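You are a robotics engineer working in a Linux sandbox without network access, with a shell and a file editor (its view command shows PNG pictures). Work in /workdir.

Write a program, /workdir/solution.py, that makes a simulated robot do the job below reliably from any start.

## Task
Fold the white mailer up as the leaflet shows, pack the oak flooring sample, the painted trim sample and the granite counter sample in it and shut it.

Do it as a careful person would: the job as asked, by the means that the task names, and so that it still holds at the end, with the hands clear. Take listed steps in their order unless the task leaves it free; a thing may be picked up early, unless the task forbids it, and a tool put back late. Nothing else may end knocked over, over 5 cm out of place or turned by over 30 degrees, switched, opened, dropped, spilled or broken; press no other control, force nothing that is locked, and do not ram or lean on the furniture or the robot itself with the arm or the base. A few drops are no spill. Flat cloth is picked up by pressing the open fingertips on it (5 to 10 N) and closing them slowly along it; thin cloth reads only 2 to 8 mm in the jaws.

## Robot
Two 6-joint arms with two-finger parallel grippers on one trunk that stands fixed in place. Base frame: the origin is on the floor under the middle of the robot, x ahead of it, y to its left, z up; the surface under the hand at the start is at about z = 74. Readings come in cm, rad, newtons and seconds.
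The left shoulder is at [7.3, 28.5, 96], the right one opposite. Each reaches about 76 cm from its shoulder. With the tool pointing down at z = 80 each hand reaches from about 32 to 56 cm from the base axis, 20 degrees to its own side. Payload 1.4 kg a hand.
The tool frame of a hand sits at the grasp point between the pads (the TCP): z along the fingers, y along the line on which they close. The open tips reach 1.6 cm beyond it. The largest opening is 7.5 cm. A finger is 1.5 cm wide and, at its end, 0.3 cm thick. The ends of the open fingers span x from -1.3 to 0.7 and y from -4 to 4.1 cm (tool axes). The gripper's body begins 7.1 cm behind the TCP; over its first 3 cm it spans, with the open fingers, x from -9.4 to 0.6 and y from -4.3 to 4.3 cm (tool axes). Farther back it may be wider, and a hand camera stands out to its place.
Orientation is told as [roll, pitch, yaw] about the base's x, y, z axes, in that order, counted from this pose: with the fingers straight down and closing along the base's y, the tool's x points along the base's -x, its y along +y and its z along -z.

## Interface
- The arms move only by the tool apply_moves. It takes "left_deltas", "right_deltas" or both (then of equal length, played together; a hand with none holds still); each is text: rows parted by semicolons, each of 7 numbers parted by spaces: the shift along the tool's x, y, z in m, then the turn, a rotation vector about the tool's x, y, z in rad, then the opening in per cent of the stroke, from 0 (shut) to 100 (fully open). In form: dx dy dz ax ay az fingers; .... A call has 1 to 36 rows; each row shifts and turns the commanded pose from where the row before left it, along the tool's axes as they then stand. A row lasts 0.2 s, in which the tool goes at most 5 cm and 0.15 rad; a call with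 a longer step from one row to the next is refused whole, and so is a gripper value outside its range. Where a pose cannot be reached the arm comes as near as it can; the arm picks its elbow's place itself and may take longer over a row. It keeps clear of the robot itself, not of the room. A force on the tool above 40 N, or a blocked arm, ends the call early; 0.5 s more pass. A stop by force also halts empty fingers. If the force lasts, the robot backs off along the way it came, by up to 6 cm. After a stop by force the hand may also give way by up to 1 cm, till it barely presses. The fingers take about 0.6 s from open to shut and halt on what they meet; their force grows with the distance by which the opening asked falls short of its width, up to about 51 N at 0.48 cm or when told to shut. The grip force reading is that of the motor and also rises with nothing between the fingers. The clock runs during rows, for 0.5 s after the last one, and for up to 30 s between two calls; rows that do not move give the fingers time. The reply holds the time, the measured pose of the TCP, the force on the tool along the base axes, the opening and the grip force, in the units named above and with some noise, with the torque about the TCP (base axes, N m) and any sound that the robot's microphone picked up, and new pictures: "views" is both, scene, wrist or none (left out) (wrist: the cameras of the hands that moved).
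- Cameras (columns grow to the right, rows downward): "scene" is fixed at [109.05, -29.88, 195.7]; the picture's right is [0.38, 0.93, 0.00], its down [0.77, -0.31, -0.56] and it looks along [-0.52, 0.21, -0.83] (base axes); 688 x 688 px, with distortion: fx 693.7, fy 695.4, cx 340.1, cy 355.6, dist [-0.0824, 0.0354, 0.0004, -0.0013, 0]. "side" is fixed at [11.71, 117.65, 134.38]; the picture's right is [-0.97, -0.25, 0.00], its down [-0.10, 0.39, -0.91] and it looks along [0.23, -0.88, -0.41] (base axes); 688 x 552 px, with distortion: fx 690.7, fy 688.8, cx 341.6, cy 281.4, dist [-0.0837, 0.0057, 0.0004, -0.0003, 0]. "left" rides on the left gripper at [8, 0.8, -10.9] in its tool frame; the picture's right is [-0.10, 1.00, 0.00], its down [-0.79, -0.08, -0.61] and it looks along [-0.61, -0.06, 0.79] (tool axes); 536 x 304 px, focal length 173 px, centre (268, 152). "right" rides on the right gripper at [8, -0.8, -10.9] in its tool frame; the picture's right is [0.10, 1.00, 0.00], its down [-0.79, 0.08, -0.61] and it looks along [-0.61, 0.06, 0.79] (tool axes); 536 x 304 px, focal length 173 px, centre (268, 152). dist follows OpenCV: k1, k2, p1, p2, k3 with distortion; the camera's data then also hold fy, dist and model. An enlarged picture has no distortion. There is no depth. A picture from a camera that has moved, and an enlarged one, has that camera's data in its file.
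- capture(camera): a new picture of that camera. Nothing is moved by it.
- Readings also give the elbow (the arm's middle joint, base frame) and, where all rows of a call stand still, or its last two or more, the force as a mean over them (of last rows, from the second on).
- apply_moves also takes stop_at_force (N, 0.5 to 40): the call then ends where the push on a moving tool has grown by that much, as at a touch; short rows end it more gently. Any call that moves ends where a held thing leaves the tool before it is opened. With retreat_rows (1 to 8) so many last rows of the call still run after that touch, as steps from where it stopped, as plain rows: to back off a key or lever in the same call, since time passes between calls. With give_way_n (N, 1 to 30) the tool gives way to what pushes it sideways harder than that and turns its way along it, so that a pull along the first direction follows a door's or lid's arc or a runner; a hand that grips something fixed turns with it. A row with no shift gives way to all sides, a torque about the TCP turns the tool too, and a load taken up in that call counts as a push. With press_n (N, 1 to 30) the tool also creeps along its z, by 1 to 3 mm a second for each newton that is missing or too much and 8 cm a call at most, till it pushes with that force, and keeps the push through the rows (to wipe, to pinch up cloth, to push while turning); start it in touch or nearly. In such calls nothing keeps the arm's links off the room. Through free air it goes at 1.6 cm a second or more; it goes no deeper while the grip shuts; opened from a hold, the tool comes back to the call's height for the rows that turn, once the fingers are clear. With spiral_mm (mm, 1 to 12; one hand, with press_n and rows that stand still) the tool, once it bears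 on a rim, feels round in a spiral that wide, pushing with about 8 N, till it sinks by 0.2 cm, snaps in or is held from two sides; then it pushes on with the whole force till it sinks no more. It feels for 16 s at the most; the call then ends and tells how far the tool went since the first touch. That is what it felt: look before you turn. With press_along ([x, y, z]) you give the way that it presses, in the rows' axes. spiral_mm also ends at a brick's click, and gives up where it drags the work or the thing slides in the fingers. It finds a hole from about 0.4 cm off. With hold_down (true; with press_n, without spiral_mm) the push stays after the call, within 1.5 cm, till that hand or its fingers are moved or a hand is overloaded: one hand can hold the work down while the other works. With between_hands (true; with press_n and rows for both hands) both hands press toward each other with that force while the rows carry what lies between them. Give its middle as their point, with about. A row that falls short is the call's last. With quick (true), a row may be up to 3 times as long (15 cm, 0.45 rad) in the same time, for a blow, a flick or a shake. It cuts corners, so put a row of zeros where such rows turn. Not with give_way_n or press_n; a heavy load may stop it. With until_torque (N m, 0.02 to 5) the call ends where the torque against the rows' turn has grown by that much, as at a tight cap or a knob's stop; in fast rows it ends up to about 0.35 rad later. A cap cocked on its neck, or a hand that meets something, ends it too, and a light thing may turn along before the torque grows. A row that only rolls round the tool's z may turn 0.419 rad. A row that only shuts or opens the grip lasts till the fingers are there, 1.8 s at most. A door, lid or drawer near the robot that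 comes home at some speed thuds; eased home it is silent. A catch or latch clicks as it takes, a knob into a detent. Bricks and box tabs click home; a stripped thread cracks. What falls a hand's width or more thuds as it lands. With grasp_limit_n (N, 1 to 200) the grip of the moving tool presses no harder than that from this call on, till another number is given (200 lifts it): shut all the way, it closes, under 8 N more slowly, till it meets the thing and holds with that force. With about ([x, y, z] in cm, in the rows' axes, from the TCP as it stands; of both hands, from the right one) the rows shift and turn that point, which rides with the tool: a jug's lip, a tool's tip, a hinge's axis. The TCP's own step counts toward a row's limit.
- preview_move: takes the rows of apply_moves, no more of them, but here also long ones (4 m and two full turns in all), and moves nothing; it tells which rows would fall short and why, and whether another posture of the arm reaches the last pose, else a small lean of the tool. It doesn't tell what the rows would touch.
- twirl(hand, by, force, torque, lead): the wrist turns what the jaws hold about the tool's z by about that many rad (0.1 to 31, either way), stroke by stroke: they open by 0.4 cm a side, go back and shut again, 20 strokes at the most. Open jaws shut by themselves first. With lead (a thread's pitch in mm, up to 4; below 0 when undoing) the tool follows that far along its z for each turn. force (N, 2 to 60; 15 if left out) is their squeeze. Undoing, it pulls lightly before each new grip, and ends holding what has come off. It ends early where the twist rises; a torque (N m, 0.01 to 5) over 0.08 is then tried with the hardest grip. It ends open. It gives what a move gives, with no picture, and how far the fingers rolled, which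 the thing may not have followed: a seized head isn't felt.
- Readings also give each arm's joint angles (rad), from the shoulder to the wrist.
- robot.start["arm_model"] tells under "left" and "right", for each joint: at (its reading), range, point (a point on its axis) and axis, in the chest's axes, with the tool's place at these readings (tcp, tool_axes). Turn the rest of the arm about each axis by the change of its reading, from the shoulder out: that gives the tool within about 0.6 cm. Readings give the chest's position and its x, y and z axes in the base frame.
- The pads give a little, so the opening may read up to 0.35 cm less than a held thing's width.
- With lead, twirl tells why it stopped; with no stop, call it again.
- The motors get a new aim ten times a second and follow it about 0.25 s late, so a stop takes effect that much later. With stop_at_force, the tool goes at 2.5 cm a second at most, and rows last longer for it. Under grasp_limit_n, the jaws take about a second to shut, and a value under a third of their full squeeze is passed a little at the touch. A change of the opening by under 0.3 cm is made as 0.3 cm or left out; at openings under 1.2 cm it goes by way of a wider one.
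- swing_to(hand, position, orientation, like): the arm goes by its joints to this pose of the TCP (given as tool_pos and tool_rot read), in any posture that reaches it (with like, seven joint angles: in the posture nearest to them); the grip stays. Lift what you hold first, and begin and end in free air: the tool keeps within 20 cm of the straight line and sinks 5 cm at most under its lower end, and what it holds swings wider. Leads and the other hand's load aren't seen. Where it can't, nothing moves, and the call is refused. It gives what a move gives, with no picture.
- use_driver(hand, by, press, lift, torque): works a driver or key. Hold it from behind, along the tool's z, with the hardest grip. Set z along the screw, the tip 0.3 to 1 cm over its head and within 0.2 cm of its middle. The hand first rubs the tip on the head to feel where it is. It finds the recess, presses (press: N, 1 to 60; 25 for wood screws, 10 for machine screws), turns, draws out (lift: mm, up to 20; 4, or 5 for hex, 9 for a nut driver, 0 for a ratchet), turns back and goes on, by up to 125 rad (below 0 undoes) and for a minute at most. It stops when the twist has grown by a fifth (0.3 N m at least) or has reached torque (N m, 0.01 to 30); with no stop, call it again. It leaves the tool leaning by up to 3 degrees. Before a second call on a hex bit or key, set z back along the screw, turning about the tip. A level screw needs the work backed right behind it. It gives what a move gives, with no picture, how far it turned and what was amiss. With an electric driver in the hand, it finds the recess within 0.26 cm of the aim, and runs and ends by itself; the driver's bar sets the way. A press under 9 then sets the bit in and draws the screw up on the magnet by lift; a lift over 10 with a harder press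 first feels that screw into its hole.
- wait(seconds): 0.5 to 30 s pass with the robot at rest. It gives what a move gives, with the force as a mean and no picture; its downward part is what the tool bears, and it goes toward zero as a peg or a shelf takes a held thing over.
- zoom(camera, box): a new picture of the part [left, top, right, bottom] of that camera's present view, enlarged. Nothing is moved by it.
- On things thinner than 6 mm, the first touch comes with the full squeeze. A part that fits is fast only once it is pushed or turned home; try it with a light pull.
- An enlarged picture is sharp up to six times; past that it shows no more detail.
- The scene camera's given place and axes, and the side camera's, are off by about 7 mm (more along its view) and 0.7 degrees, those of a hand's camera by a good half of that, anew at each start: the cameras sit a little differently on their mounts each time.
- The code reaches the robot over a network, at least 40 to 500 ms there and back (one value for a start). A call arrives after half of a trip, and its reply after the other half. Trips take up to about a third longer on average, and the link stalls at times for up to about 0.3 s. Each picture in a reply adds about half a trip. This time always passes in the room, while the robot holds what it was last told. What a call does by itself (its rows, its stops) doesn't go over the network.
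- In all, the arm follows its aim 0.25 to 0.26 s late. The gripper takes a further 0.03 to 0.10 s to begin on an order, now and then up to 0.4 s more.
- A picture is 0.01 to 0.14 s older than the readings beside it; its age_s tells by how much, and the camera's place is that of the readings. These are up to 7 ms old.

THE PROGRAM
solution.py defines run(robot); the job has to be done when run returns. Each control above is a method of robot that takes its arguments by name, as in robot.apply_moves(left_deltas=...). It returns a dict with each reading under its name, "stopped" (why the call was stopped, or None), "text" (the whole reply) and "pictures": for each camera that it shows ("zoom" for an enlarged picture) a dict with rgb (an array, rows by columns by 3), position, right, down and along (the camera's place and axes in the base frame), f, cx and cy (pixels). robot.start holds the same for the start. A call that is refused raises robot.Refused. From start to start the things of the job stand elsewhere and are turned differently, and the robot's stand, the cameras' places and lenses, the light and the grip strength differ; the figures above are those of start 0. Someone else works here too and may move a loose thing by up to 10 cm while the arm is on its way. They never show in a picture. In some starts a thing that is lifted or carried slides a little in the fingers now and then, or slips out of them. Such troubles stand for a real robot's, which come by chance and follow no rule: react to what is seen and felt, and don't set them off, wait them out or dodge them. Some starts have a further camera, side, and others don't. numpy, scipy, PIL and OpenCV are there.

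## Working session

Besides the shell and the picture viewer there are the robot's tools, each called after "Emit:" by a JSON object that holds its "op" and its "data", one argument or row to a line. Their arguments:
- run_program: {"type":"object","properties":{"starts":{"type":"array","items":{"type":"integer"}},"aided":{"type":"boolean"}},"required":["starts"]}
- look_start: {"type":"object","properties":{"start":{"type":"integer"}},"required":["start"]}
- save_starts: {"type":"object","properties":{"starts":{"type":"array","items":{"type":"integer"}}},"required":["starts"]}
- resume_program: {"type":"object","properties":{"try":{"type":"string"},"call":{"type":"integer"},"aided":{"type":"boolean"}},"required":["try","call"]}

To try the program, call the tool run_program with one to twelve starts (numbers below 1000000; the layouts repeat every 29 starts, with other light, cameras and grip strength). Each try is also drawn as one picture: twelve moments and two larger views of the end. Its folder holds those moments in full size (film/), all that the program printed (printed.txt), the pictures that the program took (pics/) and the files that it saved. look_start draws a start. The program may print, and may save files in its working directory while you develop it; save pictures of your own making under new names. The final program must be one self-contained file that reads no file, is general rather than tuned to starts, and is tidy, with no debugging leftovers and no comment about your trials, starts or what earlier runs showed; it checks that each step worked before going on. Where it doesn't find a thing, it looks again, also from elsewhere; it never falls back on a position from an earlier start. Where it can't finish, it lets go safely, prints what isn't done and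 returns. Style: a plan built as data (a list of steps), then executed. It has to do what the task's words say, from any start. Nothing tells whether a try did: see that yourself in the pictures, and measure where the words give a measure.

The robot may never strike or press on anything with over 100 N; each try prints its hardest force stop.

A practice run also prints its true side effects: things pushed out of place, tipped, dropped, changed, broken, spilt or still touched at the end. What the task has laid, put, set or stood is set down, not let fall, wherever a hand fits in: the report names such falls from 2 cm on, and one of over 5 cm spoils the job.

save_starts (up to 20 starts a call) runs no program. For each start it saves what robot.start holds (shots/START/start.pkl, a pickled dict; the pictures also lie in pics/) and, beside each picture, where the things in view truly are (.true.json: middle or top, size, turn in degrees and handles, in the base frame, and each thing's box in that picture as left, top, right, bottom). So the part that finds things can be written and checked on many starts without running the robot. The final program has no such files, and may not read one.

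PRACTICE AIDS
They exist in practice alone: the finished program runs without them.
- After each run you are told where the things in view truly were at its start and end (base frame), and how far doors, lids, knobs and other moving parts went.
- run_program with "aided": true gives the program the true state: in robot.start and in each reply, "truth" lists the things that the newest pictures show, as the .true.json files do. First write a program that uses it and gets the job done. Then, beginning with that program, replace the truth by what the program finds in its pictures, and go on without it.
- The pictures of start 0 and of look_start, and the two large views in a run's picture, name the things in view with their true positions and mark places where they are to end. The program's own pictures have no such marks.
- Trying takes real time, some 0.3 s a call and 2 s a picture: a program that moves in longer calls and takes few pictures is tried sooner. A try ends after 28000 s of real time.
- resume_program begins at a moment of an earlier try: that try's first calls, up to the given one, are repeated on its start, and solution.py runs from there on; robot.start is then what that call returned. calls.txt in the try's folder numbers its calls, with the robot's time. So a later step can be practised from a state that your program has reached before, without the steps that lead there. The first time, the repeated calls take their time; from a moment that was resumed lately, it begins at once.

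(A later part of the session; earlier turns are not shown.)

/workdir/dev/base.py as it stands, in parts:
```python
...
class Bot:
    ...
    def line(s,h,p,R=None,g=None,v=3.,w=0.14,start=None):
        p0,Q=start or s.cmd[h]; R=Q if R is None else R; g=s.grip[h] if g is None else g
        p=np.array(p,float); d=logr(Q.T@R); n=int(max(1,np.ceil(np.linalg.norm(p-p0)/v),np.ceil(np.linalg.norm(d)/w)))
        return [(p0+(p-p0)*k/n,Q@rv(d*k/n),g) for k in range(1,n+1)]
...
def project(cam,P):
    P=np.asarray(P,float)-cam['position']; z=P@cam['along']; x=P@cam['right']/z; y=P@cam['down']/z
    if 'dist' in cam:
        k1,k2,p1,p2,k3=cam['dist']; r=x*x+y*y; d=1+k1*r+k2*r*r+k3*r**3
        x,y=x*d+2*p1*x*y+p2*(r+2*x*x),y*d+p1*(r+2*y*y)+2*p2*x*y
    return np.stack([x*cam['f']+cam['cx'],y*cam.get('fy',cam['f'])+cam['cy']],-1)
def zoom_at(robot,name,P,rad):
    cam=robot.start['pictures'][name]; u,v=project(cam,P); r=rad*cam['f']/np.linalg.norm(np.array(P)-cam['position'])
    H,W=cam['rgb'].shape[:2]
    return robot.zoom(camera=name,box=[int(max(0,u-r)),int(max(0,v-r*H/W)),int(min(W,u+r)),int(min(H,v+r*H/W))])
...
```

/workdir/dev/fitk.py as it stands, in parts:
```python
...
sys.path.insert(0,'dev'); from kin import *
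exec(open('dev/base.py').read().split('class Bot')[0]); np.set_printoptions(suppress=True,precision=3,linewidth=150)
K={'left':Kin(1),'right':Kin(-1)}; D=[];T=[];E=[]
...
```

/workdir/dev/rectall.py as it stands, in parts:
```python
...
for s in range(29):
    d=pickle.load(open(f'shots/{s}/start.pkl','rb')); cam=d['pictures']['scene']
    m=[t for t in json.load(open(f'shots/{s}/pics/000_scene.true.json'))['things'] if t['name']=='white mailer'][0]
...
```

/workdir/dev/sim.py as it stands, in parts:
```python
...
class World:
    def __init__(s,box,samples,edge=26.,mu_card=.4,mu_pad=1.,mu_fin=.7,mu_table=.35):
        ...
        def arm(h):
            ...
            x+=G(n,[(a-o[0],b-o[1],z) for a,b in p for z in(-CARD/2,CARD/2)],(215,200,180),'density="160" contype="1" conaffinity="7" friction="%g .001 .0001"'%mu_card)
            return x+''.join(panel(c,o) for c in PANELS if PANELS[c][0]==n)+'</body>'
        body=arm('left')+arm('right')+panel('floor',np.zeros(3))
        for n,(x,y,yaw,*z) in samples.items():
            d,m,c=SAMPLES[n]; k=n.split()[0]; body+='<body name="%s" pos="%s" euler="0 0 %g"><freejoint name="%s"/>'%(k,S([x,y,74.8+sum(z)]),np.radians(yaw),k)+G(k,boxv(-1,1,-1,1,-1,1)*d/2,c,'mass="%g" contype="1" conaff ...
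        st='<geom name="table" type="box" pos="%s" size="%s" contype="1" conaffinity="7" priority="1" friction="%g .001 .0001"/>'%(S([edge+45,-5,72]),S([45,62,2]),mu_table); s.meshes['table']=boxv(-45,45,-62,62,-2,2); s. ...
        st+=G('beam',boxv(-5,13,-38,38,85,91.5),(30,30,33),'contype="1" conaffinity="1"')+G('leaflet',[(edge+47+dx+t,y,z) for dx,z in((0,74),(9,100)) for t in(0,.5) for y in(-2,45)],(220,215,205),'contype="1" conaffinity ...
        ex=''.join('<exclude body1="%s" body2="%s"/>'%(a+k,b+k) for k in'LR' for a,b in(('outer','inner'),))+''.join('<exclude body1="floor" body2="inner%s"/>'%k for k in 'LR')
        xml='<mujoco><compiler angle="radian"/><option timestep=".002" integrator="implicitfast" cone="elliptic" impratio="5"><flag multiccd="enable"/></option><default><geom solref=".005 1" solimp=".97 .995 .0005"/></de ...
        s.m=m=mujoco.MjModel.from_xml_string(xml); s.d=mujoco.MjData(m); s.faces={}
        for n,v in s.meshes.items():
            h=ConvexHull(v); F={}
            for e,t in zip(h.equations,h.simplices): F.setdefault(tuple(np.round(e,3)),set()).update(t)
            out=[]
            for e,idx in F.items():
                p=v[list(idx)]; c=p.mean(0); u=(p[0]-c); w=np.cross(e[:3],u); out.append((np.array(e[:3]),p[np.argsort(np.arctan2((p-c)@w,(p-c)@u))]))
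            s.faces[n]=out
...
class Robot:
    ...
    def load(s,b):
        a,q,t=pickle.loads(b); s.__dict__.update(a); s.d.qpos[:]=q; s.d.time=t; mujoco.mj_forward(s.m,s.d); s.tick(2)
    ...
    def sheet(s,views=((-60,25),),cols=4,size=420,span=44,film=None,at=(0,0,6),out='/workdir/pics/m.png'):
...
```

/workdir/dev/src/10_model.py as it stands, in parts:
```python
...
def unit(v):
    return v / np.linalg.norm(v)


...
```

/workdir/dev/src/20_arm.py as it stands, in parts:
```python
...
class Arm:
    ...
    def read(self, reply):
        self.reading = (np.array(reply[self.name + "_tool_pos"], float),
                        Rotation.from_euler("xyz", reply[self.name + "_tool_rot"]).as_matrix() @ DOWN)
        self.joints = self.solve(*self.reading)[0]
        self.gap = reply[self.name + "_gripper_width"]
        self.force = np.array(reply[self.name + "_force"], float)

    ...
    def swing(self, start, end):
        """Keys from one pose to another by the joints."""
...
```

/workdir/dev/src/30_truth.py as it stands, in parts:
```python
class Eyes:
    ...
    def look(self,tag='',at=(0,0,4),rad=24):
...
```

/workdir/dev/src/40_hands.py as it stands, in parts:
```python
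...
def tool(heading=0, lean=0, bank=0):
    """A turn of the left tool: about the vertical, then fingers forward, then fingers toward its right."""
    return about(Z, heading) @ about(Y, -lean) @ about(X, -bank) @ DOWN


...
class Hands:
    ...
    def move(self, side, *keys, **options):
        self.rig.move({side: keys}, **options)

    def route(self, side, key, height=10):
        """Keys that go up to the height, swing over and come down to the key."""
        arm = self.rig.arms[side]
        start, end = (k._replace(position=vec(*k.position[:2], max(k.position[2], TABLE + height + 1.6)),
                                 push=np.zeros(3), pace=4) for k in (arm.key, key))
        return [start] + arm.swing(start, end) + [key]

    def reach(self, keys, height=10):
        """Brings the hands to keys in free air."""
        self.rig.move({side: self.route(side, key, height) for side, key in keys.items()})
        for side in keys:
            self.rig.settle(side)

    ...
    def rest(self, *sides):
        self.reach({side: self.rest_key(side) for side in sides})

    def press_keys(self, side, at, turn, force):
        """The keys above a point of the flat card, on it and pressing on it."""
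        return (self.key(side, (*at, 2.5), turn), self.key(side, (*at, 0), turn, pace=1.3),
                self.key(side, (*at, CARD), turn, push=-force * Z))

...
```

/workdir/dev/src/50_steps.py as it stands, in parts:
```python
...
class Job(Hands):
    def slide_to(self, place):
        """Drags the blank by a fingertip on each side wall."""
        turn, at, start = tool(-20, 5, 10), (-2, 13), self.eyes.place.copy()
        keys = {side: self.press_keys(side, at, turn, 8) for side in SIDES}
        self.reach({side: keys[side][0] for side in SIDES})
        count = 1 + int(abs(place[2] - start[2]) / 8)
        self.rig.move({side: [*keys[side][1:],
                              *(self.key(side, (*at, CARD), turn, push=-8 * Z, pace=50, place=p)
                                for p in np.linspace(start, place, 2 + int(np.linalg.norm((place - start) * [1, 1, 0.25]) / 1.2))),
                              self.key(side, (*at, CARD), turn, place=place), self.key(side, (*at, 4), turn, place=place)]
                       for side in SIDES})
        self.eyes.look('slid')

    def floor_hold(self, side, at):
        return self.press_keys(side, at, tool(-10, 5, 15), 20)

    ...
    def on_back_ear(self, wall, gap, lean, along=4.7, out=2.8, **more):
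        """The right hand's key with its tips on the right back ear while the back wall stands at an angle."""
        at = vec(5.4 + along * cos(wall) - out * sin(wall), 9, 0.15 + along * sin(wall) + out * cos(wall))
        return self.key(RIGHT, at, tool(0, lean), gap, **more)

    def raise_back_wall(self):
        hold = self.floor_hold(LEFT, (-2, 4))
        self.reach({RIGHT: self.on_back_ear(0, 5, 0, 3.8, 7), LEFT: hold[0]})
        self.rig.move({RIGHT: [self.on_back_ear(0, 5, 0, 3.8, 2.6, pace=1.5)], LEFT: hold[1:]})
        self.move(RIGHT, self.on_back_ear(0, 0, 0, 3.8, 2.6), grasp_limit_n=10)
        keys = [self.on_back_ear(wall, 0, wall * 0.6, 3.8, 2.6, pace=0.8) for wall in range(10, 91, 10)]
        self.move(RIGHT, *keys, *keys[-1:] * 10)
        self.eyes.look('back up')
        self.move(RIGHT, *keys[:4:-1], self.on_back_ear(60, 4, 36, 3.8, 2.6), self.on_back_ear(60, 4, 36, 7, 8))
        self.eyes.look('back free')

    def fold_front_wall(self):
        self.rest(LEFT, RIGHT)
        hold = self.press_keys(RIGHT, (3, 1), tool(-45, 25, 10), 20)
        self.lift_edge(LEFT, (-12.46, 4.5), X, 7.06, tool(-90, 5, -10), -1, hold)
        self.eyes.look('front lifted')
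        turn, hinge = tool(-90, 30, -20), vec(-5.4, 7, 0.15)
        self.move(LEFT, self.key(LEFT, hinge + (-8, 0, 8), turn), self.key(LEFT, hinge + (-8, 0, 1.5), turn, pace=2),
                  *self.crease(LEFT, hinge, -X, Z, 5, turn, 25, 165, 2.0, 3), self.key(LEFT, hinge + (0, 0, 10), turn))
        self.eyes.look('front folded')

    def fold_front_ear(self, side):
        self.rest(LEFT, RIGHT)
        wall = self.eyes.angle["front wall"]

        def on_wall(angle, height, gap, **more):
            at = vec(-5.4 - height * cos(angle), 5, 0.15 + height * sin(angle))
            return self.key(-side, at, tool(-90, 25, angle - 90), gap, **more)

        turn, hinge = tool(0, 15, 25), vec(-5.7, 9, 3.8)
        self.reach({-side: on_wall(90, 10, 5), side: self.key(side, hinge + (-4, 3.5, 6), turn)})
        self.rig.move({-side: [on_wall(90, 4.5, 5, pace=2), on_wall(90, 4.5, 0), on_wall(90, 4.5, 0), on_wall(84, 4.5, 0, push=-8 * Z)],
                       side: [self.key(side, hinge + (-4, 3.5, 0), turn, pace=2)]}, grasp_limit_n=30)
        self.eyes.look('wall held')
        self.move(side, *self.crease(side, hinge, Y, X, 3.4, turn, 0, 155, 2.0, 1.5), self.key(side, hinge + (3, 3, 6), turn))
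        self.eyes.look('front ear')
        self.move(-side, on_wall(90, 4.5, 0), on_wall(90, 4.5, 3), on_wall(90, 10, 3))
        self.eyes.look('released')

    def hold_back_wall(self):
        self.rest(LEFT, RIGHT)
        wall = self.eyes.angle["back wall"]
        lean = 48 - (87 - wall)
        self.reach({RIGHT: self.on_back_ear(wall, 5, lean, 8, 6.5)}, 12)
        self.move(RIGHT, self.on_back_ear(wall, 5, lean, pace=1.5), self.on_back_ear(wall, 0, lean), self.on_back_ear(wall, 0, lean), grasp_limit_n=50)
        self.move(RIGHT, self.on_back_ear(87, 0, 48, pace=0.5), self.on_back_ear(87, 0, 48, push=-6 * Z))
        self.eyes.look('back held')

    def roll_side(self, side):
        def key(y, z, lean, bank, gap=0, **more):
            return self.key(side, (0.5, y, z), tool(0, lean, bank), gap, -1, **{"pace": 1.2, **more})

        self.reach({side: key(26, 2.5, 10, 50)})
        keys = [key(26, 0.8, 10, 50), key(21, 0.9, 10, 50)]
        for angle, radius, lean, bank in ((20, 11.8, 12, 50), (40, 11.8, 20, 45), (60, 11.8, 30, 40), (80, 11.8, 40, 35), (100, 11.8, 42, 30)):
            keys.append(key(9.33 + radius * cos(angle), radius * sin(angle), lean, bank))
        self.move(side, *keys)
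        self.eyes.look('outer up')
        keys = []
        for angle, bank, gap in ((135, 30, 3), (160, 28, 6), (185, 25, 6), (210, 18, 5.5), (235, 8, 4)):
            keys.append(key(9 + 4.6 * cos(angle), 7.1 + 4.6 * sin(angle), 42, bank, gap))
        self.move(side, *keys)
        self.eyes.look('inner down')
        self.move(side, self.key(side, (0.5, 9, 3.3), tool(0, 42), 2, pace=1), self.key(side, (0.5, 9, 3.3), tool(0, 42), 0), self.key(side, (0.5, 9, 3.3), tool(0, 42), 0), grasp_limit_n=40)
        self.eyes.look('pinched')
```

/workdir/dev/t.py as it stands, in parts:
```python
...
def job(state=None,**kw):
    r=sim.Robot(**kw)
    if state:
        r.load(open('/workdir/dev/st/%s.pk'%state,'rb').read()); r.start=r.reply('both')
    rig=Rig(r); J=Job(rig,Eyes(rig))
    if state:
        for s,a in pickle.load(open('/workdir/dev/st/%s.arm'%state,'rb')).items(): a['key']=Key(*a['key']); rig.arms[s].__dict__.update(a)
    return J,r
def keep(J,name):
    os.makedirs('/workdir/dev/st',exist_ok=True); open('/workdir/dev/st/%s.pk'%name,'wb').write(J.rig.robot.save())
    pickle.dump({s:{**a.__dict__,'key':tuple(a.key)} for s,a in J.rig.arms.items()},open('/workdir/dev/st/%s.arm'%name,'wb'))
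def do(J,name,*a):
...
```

View /workdir/pics/m.png

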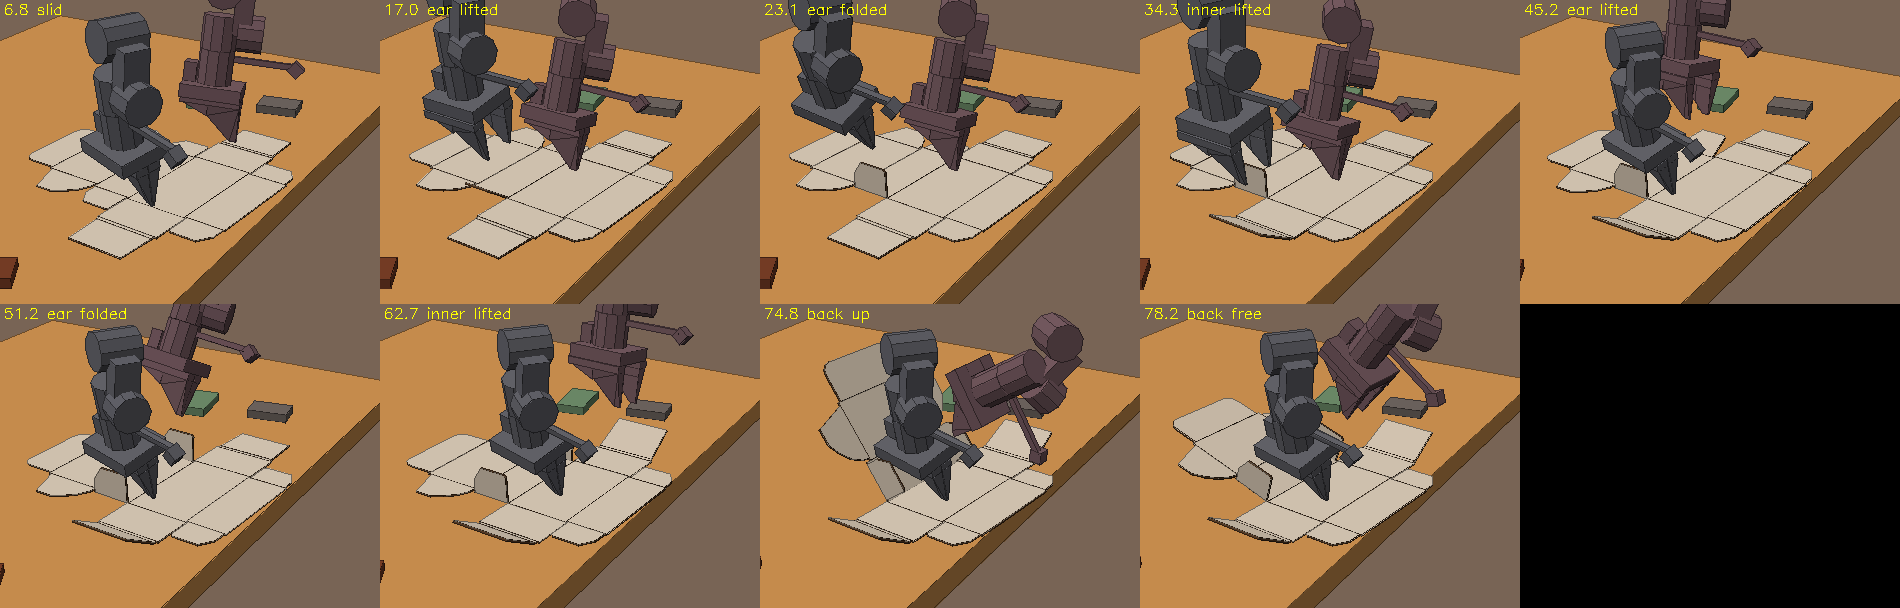

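```bash
cd /workdir && python - <<'E'
s=open('dev/src/40_hands.py').read()
s=s.replace("""        return [start] + arm.swing(start, end) + [key]""","""        return [arm.key._replace(push=np.zeros(3))] * 2 * bool(arm.key.push.any()) + [start] + arm.swing(start, end) + [key]""")
open('dev/src/40_hands.py','w').write(s)
s=open('dev/src/50_steps.py').read()
a=s.index("    def slide_to"); b=s.index("    def floor_hold")
s=s[:a]+'''    def slide_to(self, place):
        """Drags the blank by a fingertip on each side wall."""
        turn, at, start = tool(-20, 5, 10), (-2, 13), self.eyes.place.copy()
        places = np.linspace(start, place, 2 + int(np.linalg.norm((place - start) * [1, 1, 0.25]) / 1.2))
        paths = {}
        for side in SIDES:
            keys = [self.key(side, (*at, CARD), turn, push=-8 * Z, pace=2, place=p) for p in places]
            pull = unit(keys[-1].position - keys[0].position + 1e-6)
            paths[side] = [*self.press_keys(side, at, turn, 8), *(k._replace(push=k.push + 3 * pull) for k in keys[1:]),
                           *[self.key(side, (*at, CARD), turn, place=place)] * 2, self.key(side, (*at, 4), turn, place=place)]
        self.reach({side: keys[0] for side, keys in paths.items()})
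        self.rig.move({side: keys[1:] for side, keys in paths.items()})
        self.eyes.look('slid')

'''+s[b:]
a=s.index("    def raise_back_wall"); b=s.index("    def fold_front_wall")
s=s[:a]+'''    def grip_back_wall(self, goal, last_lean):
        """The right hand takes the back wall by its ear and turns it up to an angle."""
        wall = self.eyes.angle["back wall"]

        def key(angle, gap, *at, **more):
            return self.on_back_ear(angle, gap, last_lean - goal + angle, *at, **more)

        above = key(wall, 5)
        self.reach({RIGHT: above._replace(position=above.position - 5 * above.turn[:, 2])}, 12)
        self.move(RIGHT, key(wall, 5, pace=1.5), key(wall, 0), key(wall, 0), grasp_limit_n=50)
        self.move(RIGHT, *(key(angle, 0, push=-3 * Z, pace=1) for angle in np.linspace(wall, goal, 2 + int((goal - wall) / 7))))
        return key

    def raise_back_wall(self, goal):
        self.rest(LEFT)
        key = self.grip_back_wall(goal, 58)
        self.eyes.look('back up')
        free = key(0.6 * goal, 4)
        self.move(RIGHT, *[key(goal, 0, push=-3 * Z)] * 5, key(0.8 * goal, 0, pace=1), key(0.6 * goal, 0, pace=1), free,
                  free._replace(position=free.position - 5 * free.turn[:, 2]))
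        self.eyes.look('back free')

'''+s[b:]
a=s.index("    def hold_back_wall"); b=s.index("    def roll_side")
s=s[:a]+'''    def hold_back_wall(self):
        self.rest(LEFT, RIGHT)
        key = self.grip_back_wall(87, 48)
        self.move(RIGHT, key(87, 0, push=-8 * Z))
        self.eyes.look('back held')

'''+s[b:]
open('dev/src/50_steps.py','w').write(s)
E
cd dev && cat > a.py <<'E'
from t import *
J,r=job(box=(36,-6,-12),edge=22)
do(J,'slide_to',vec(37,0,0)); keep(J,'slid')
for s in SIDES: do(J,'fold_back_ear',s); do(J,'lift_inner_wall',s)
r.film=[]
keep(J,'ears'); do(J,'raise_back_wall',58);do(J,'raise_back_wall',90); keep(J,'back')
do(J,'fold_front_wall'); keep(J,'front')
for s in SIDES: do(J,'fold_front_ear',s)
keep(J,'fears'); do(J,'hold_back_wall'); keep(J,'held'); do(J,'roll_side',1)
r.sheet(cols=5,size=380,span=55)
E
time python a.py
```

```text
-1 slid         t7 [36.9 -0.7 -2.5] tilt 0 
== slide_to (array([37.,  0.,  0.]),) 7s {'d': 6.7, 'a': 'rcam', 'b': 'beam', 't': 3.6} lblade>outerL 13 rblade>outerR 15
-1 ear lifted   t17 [36.9 -0.8 -3. ] tilt 0 lbe=35
-1 ear folded   t23 [36.9 -0.8 -3. ] tilt 0 lbe=87
== fold_back_ear (1,) 16s {'d': 5.9, 'a': 'lrail', 'b': 'rrail', 't': 21.7} rblade>floor 24 lblade>table 6 lpad>bearL 7 lblade>bearL 2
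-1 inner lifted t35 [36.9 -1.  -3. ] tilt 0 lbe=87 lwt=8 liw=22
== lift_inner_wall (1,) 12s {'d': 10.2, 'a': 'lnblade', 'b': 'rrail', 't': 23.5} rblade>floor 24 lblade>table 10 lpad>innerL 7
-1 ear lifted   t46 [37.  -0.8 -2.3] tilt 0 lbe=87 lwt=8 liw=22 rbe=31
-1 ear folded   t52 [37.  -0.8 -2.1] tilt 0 lbe=87 lwt=8 liw=22 rbe=86
== fold_back_ear (-1,) 18s {'d': 1.4, 'a': 'lrail', 'b': 'rrail', 't': 36.8} rblade>floor 21 lblade>floor 24 rblade>table 9 rpad>bearR 7 rblade>bearR 2
-1 inner lifted t64 [37.  -0.7 -2.1] tilt 0 lbe=87 lwt=8 liw=22 rbe=86 rwt=8 riw=22
== lift_inner_wall (-1,) 12s {'d': 10.1, 'a': 'lrail', 'b': 'rpblade', 't': 52.9} lblade>floor 24 rblade>table 8 rpad>innerR 7
-1 back up      t76 [32.1 -1.6 -0.8] tilt 4 fw=2 bw=16 lbe=87 lwt=8 liw=22 rbe=92 rwt=8 riw=22
-1 back free    t79 [30.  -1.8 -1.3] tilt 7 bw=8 lbe=87 lwt=8 liw=22 rbe=86 rwt=8 riw=22
== raise_back_wall (58,) 15s {'d': 3.6, 'a': 'rw3', 'b': 'beam', 't': 77.0} lblade>floor 21 rpad>bearR 77 rblade>bearR 62
-1 back up      t90 [29.1 -2.4  4.2] tilt 1 bw=92 lbe=87 lwt=8 liw=22 rbe=95 rwt=8 riw=22
-1 back free    t94 [31.  -1.9 -0.8] tilt 35 bw=35 lbe=87 lwt=8 liw=22 rbe=77 rwt=8 riw=22
== raise_back_wall (90,) 14s {'d': -0.5, 'a': 'rw2', 'b': 'beam', 't': 90.3} rpad>bearR 89 rblade>bearR 12
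-1 front lifted t109 [29.9 -1.8 -0.8] tilt 0 bw=31 lbe=87 lwt=8 liw=22 rbe=77 rwt=8 riw=22
TROUBLE force left 65 []
== fold_front_wall () 17s {'d': -0.8, 'a': 'lw2', 'b': 'beam', 't': 99.8} lpad>front 0 lw2>beam 57 rblade>floor 29 lblade>front 5 lrail>beam 44
TROUBLE force left 53 []
== fold_front_ear (1,) 8s {'d': -0.8, 'a': 'lrail', 'b': 'beam', 't': 111.4} rblade>floor 23 lcam>beam 45
TROUBLE force right 56 []
== fold_front_ear (-1,) 7s {'d': -0.8, 'a': 'lcam', 'b': 'beam', 't': 119.4} rcam>beam 49
-1 back held    t137 [29.5 -1.2 -4.4] tilt 0 bw=90 lid=-4 lbe=87 lwt=9 liw=22 rbe=87 rwt=9 riw=22 rw=-2
== hold_back_wall () 11s {'d': -0.8, 'a': 'rcam', 'b': 'beam', 't': 126.4} rpad>bearR 68 rblade>bearR 4
-1 outer up     t148 [ 33.3  -1.1 -22.6] tilt 0 bw=92 lid=-3 lbe=78 low=3 lwt=9 liw=22 rbe=68 rwt=9 riw=22
-1 inner down   t151 [ 34.2  -1.1 -26.6] tilt 0 bw=93 lid=-3 lbe=77 low=5 lwt=9 liw=22 rbe=64 rwt=8 riw=22
-1 pinched      t153 [ 34.6  -1.1 -28.4] tilt 0 bw=92 lid=-2 lbe=76 low=4 lwt=9 liw=22 rbe=63 rwt=8 riw=22 rw=-2
== roll_side (1,) 16s {'d': 1.5, 'a': 'rw2', 'b': 'beam', 't': 149.2} rpad>bearR 90 rblade>bearR 72 rbase>wingR 3 rweb>wingR 4 lblade>innerL 2 lpad>innerL 0
real	0m19.825s
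user	0m19.885s
sys	0m0.063s
```

View /workdir/pics/m.png

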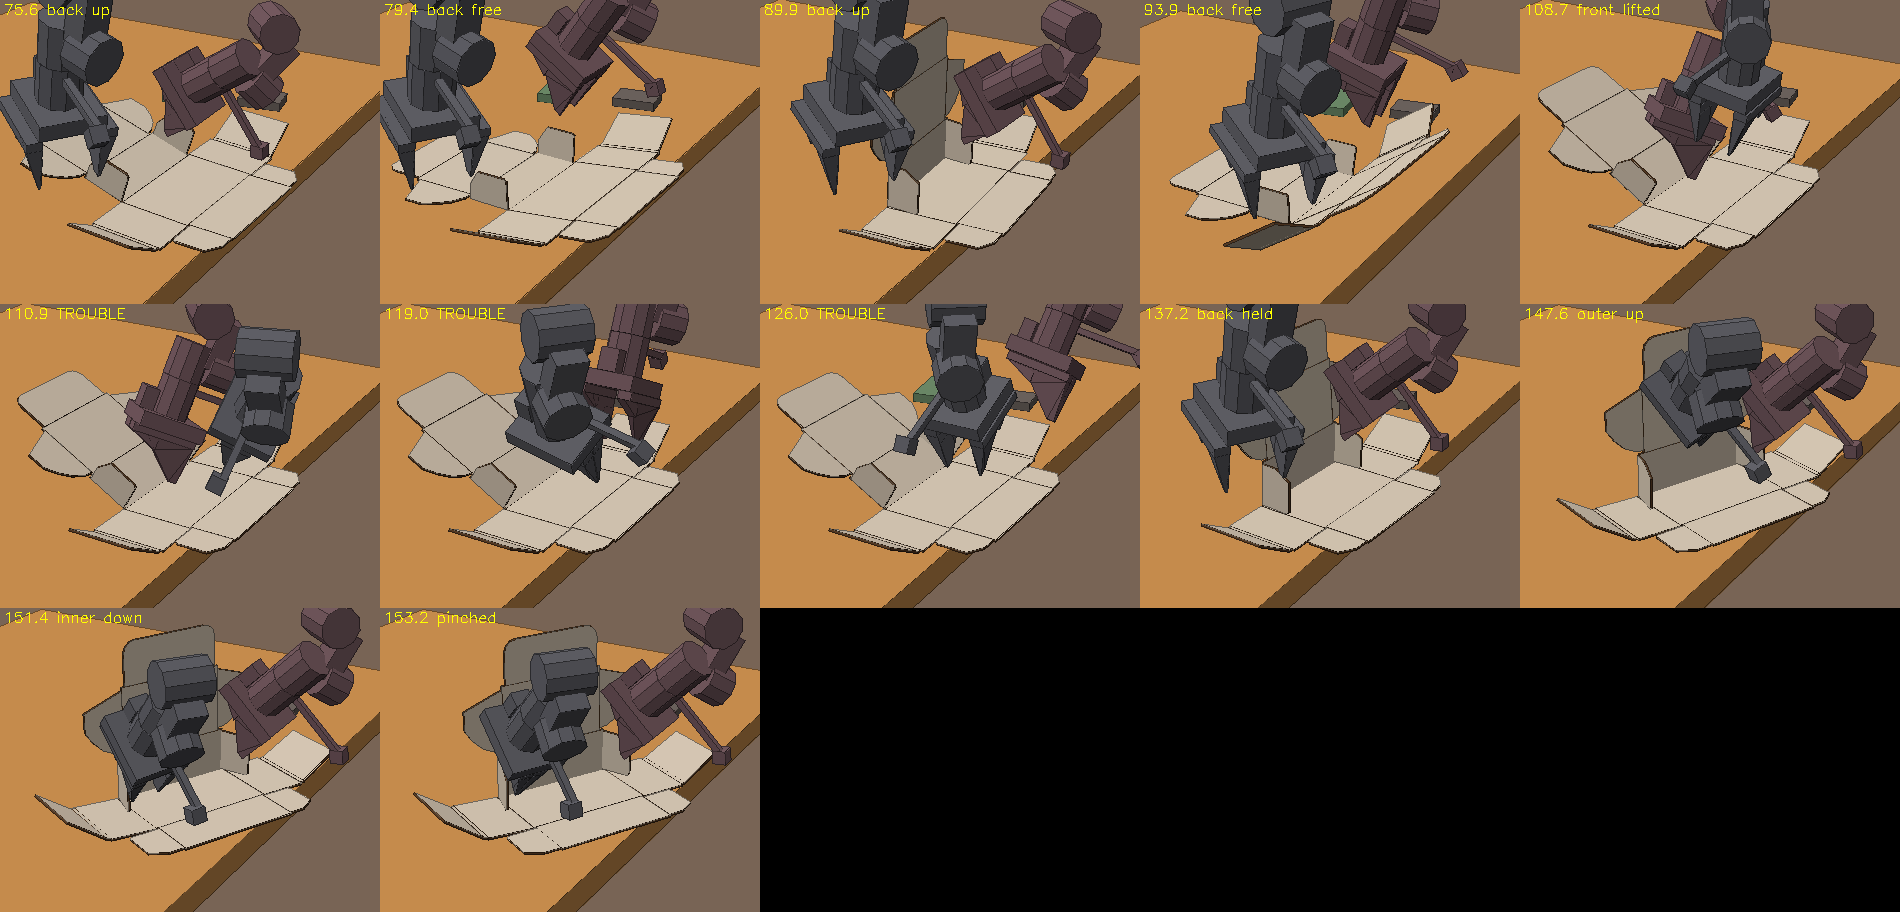

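```bash
cd /workdir
python - <<'E'
import cv2,numpy as np
ims=[]
for s in (1,2,3,4,15,28):
    ims.append(cv2.convertScaleAbs(cv2.imread(f'shots/{s}/pics/000_left.png'),alpha=1.2))
a=np.vstack([np.hstack(ims[:3]),np.hstack(ims[3:])])
b=np.hstack([cv2.resize(cv2.imread(f'shots/{s}/pics/000_side.png'),(536,430)) for s in (1,2,4)])
cv2.imwrite('pics/m.png',np.vstack([a,b]))
E
```

```text
(no output)
```

View /workdir/pics/m.png

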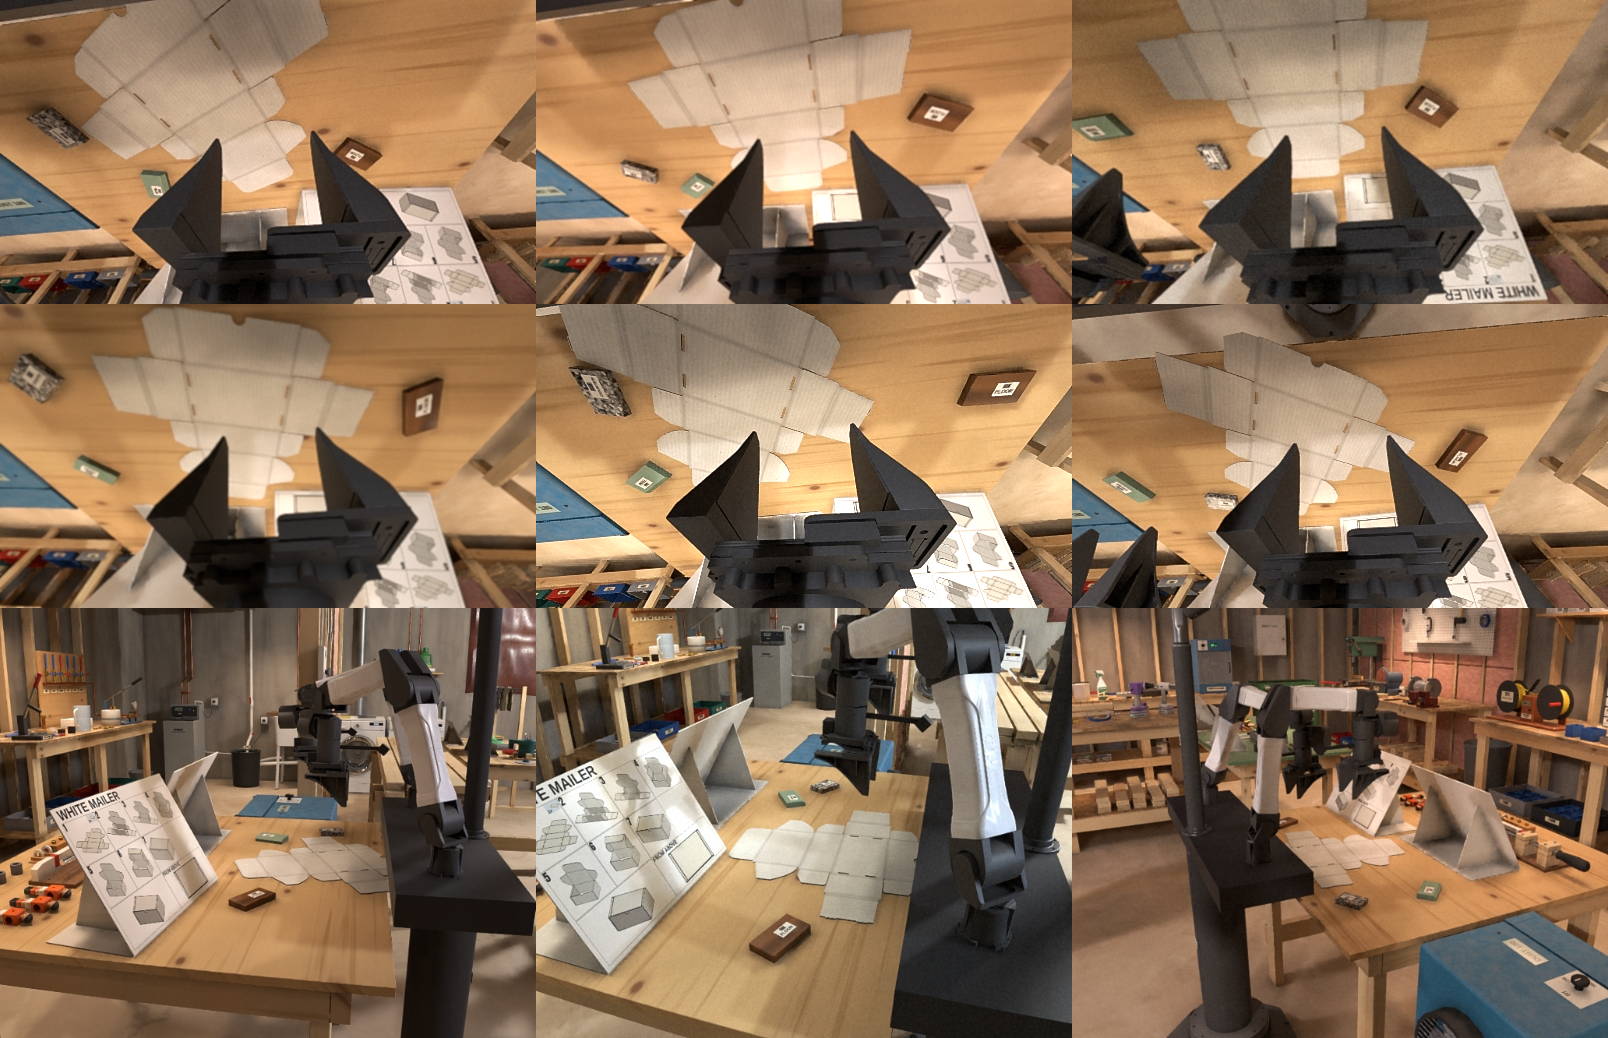

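```bash
cd /workdir && cat > dev/rectbase.py <<'E'
import json,pickle,cv2,numpy as np,sys
exec(open('dev/base.py').read().split('def Rz')[0])
ims=[]
for s in map(int,sys.argv[1:]):
    d=pickle.load(open(f'shots/{s}/start.pkl','rb')); S=4.5
    X,Y=np.meshgrid(np.arange(85,10,-1/S),np.arange(45,-55,-1/S),indexing='ij'); P=np.stack([X,Y,X*0+74.1],-1); best=None
    for c in('left','right','side','scene'):
        cam=d['pictures'][c]; uv=project(cam,P).astype('f4'); o=cv2.remap(cam['rgb'][...,::-1],uv[...,0],uv[...,1],cv2.INTER_LINEAR).astype('f4')+1
        t=(np.log(o[...,0]/o[...,2])<-.72)&(o[...,2]>95)&((P-cam['position'])@cam['along']>0)
        if best is None: best=o; n=t*1
        else: n=n+t
    o=best.astype('u1'); o[...,1]=np.where(n>=2,200,np.where(n==1,o[...,1]//2+90,o[...,1])); o[...,2]=np.where(n>=2,60,o[...,2])
    cv2.putText(o,str(s),(3,16),0,0.6,(0,255,255),2)
    for x in(20,40,60,70): cv2.line(o,(0,int((85-x)*S)),(999,int((85-x)*S)),(255,0,0),1); cv2.putText(o,str(x),(0,int((85-x)*S)),0,.4,(255,0,0))
    for y in(20,0,-20): cv2.line(o,(int((45-y)*S),0),(int((45-y)*S),999),(255,0,0),1)
    ims.append(o)
while len(ims)%4: ims.append(ims[0]*0)
cv2.imwrite('pics/m.png',np.vstack([np.hstack(ims[i:i+4]) for i in range(0,len(ims),4)]))
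E
python dev/rectbase.py 0 1 2 3 4 8 15 19 27 28 7 10
```

```text
(no output)
```

View /workdir/pics/m.png

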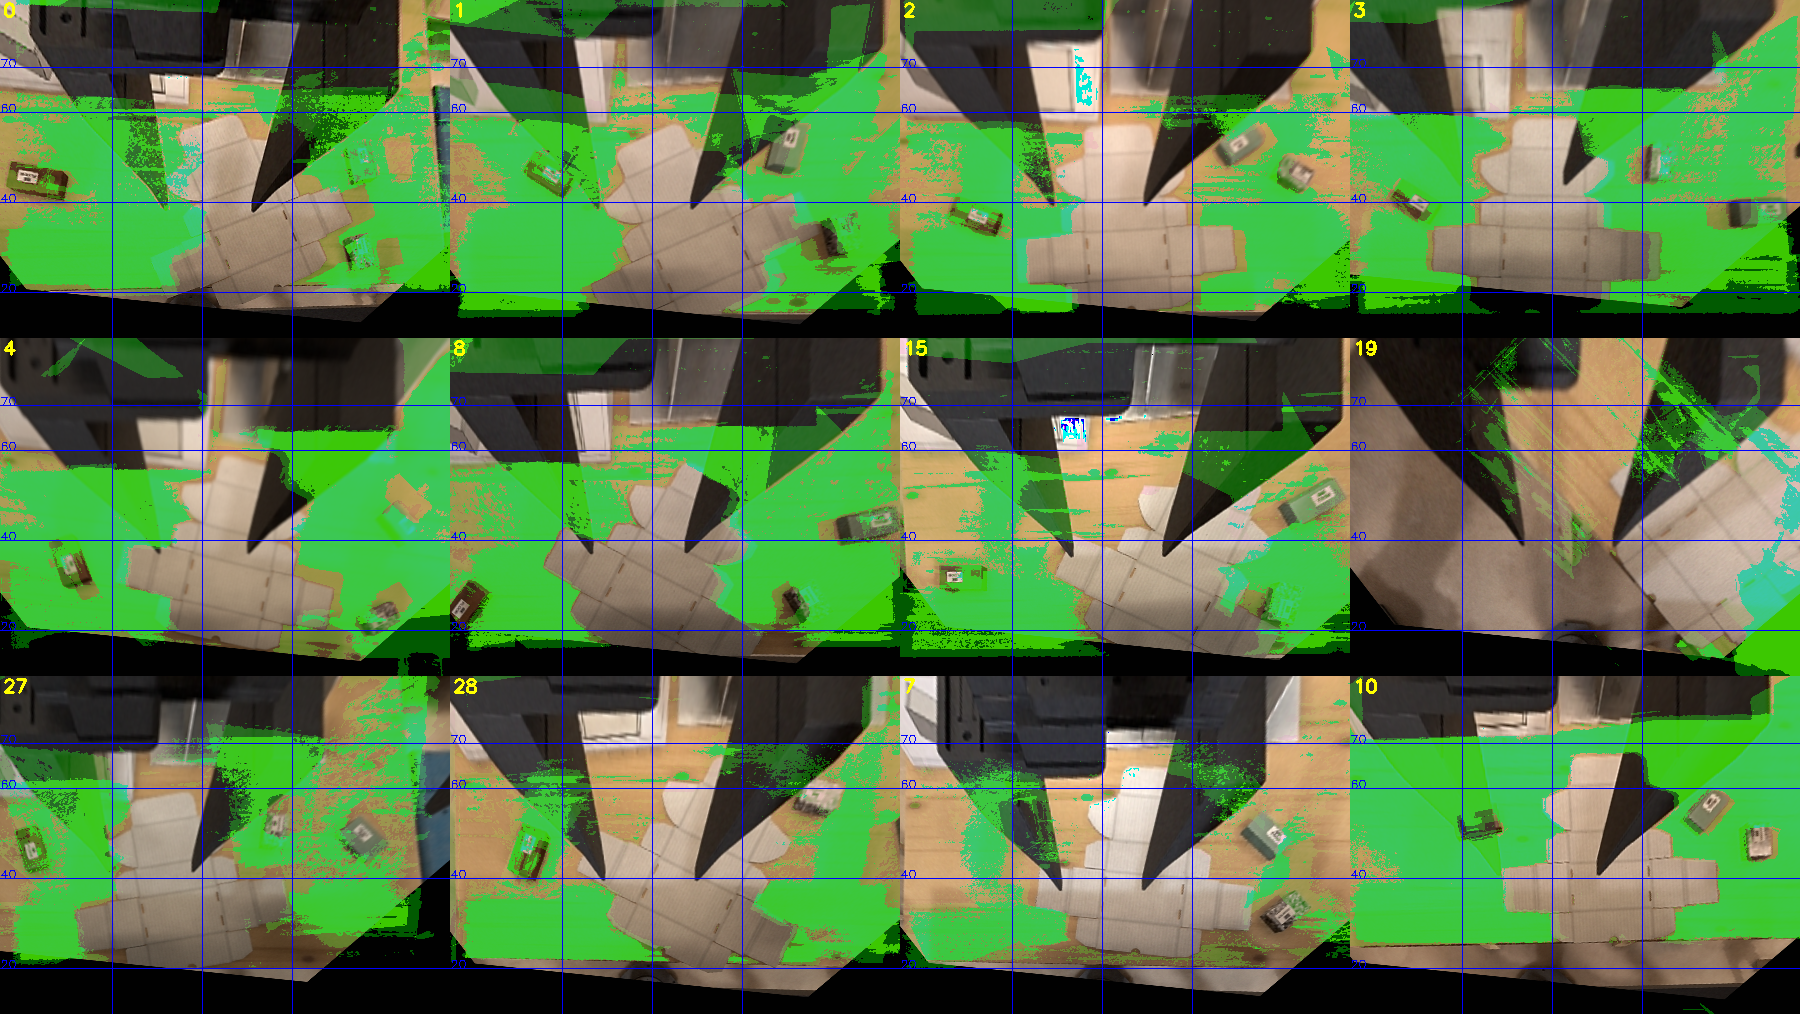

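```bash
cd /workdir && sed -i 's/impratio="5">/impratio="10" noslip_iterations="3">/' dev/sim.py && python - <<'E'
s=open('dev/src/50_steps.py').read()
a=s.index("    def raise_back_wall"); b=s.index("    def fold_front_wall")
s=s[:a]+'''    def raise_back_wall(self):
        self.rest(RIGHT)
        hold = self.press_keys(LEFT, (-2.5, 14), tool(-15, 25, 10), 12)
        self.reach({LEFT: hold[0]})
        self.move(LEFT, *hold[1:])
        key = self.grip_back_wall(58, 56)
        self.eyes.look('back up')
        free = key(36, 4)
        self.move(RIGHT, *[key(58, 0)] * 8, key(47, 0, pace=1), key(36, 0, pace=1), free,
                  free._replace(position=free.position - 3 * free.turn[:, 2]))
        self.eyes.look('back free')
        key = self.grip_back_wall(86, 48)
        self.move(RIGHT, key(86, 0, push=-6 * Z))
        self.eyes.look('back held')

'''+s[b:]
a=s.index("    def hold_back_wall"); b=s.index("    def roll_side")
s=s[:a]+s[b:]
s=s.replace("""        self.rest(LEFT, RIGHT)
        hold = self.press_keys(RIGHT, (3, 1)""","""        hold = self.press_keys(RIGHT, (3, 1)""")
s=s.replace("turn, hinge = tool(0, 15, 25), vec(-5.7, 9, 3.8)","turn, hinge = tool(-30, 15, 20), vec(-5.7, 9, 3.8)")
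open('dev/src/50_steps.py','w').write(s)
E
cd dev && cat > a.py <<'E'
from t import *
J,r=job(box=(35,-3,-12),edge=18)
do(J,'fold_front_wall'); keep(J,'front')
for s in SIDES: do(J,'fold_front_ear',s)
keep(J,'fears'); F=r.film; r.film=[]
for s in SIDES: do(J,'fold_back_ear',s); do(J,'lift_inner_wall',s)
keep(J,'ears'); r.film=F;  do(J,'raise_back_wall'); keep(J,'held'); do(J,'roll_side',1)
r.sheet(cols=5,size=380,span=50)
E
time python a.py
```

```text
-1 front lifted t14 [ 35.3  -3.  -13.3] tilt 0 fw=27
-1 front folded t24 [ 36.2  -3.  -18.3] tilt 0 fw=79
== fold_front_wall () 24s {'d': -0.7, 'a': 'lw2', 'b': 'beam', 't': 15.5} rblade>floor 28 lblade>table 9 lpad>front 7 lblade>front 15
-1 wall held    t34 [ 36.3  -3.1 -20.7] tilt 0 fw=84
-1 front ear    t40 [ 36.3  -3.5 -21.1] tilt 0 fw=84 lfe=81
-1 released     t42 [ 36.3  -3.5 -21.1] tilt 0 fw=80 lfe=81
== fold_front_ear (1,) 18s {'d': 3.8, 'a': 'lrail', 'b': 'rrail', 't': 38.2} rblade>floor 21 rpad>front 37 lblade>fearL 3
TROUBLE force right 51 []
== fold_front_ear (-1,) 7s {'d': -0.8, 'a': 'rcam', 'b': 'beam', 't': 48.6} rcam>beam 48
TROUBLE the left hand fell short ['row 17 q [-0.45  1.44  0.24  1.43  0.17 -0.09] margin -0.01']
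== fold_back_ear (1,) 4s {'d': -0.6, 'a': 'rcam', 'b': 'beam', 't': 49.8} 
-1 inner lifted t65 [ 36.2  -3.7 -21. ] tilt 0 fw=80 lfe=81 lwt=9 liw=22
== lift_inner_wall (1,) 11s {'d': 9.4, 'a': 'rcam', 'b': 'beam', 't': 64.0} rblade>floor 26 lblade>table 11 lpad>innerL 15
-1 ear lifted   t76 [ 36.2  -3.5 -20.9] tilt 0 fw=80 lfe=81 lwt=9 liw=22 rbe=32
-1 ear folded   t82 [ 36.2  -3.5 -20.8] tilt 0 fw=80 lfe=81 lwt=9 liw=22 rbe=86
== fold_back_ear (-1,) 17s {'d': 1.5, 'a': 'lrail', 'b': 'rrail', 't': 66.6} rblade>floor 21 lblade>floor 24 rblade>table 6 rpad>bearR 8 rblade>bearR 2
-1 inner lifted t94 [ 36.3  -3.3 -21.3] tilt 0 fw=80 lfe=81 lwt=9 liw=22 rbe=86 rwt=8 riw=21
== lift_inner_wall (-1,) 12s {'d': 3.4, 'a': 'rcam', 'b': 'beam', 't': 87.8} lblade>floor 24 rblade>table 9 rpad>innerR 8 rblade>innerR 0
-1 back up      t109 [ 33.4  -2.6 -20.4] tilt 0 fw=44 bw=47 lfe=81 lwt=9 liw=22 rbe=90 rwt=9 riw=21
-1 back free    t113 [ 30.3  -2.3 -20. ] tilt 0 fw=59 bw=21 lfe=81 lwt=9 liw=22 rbe=86 rwt=8 riw=21
-1 back held    t123 [ 29.2  -1.  -26.7] tilt 0 fw=59 bw=72 lfe=81 lwt=9 liw=22 lw=-9 rbe=84 rwt=8 riw=21
== raise_back_wall () 28s {'d': 0.4, 'a': 'rw2', 'b': 'beam', 't': 121.8} lblade>floor 25 lblade>outerL 58 rpad>bearR 263 lpad>outerL 10 rblade>bearR 284 rcam>fearR 15 lweb>wingL 1 lbase>wingL 1
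-1 outer up     t134 [ 22.6  -1.8 -16. ] tilt 3 fw=56 bw=40 lfe=81 low=2 lwt=9 liw=23 lw=-9 rbe=95 rwt=9 riw=21
-1 inner down   t138 [ 22.6  -1.9 -16.7] tilt 0 fw=59 bw=39 lfe=81 lwt=9 liw=22 lw=-9 rbe=94 rwt=8 riw=21
-1 pinched      t139 [ 22.6  -1.8 -16.7] tilt 2 fw=55 bw=38 lfe=82 low=3 lwt=9 liw=22 lw=-8 rfe=-2 rbe=94 rwt=8 riw=21
== roll_side (1,) 17s {'d': -0.8, 'a': 'lw2', 'b': 'beam', 't': 136.8} lblade>outerL 26 rpad>bearR 180 rblade>bearR 179 rcam>fearR 2 rcam>front 2 lw2>beam 62
real	0m24.900s
user	0m24.953s
sys	0m0.091s
```

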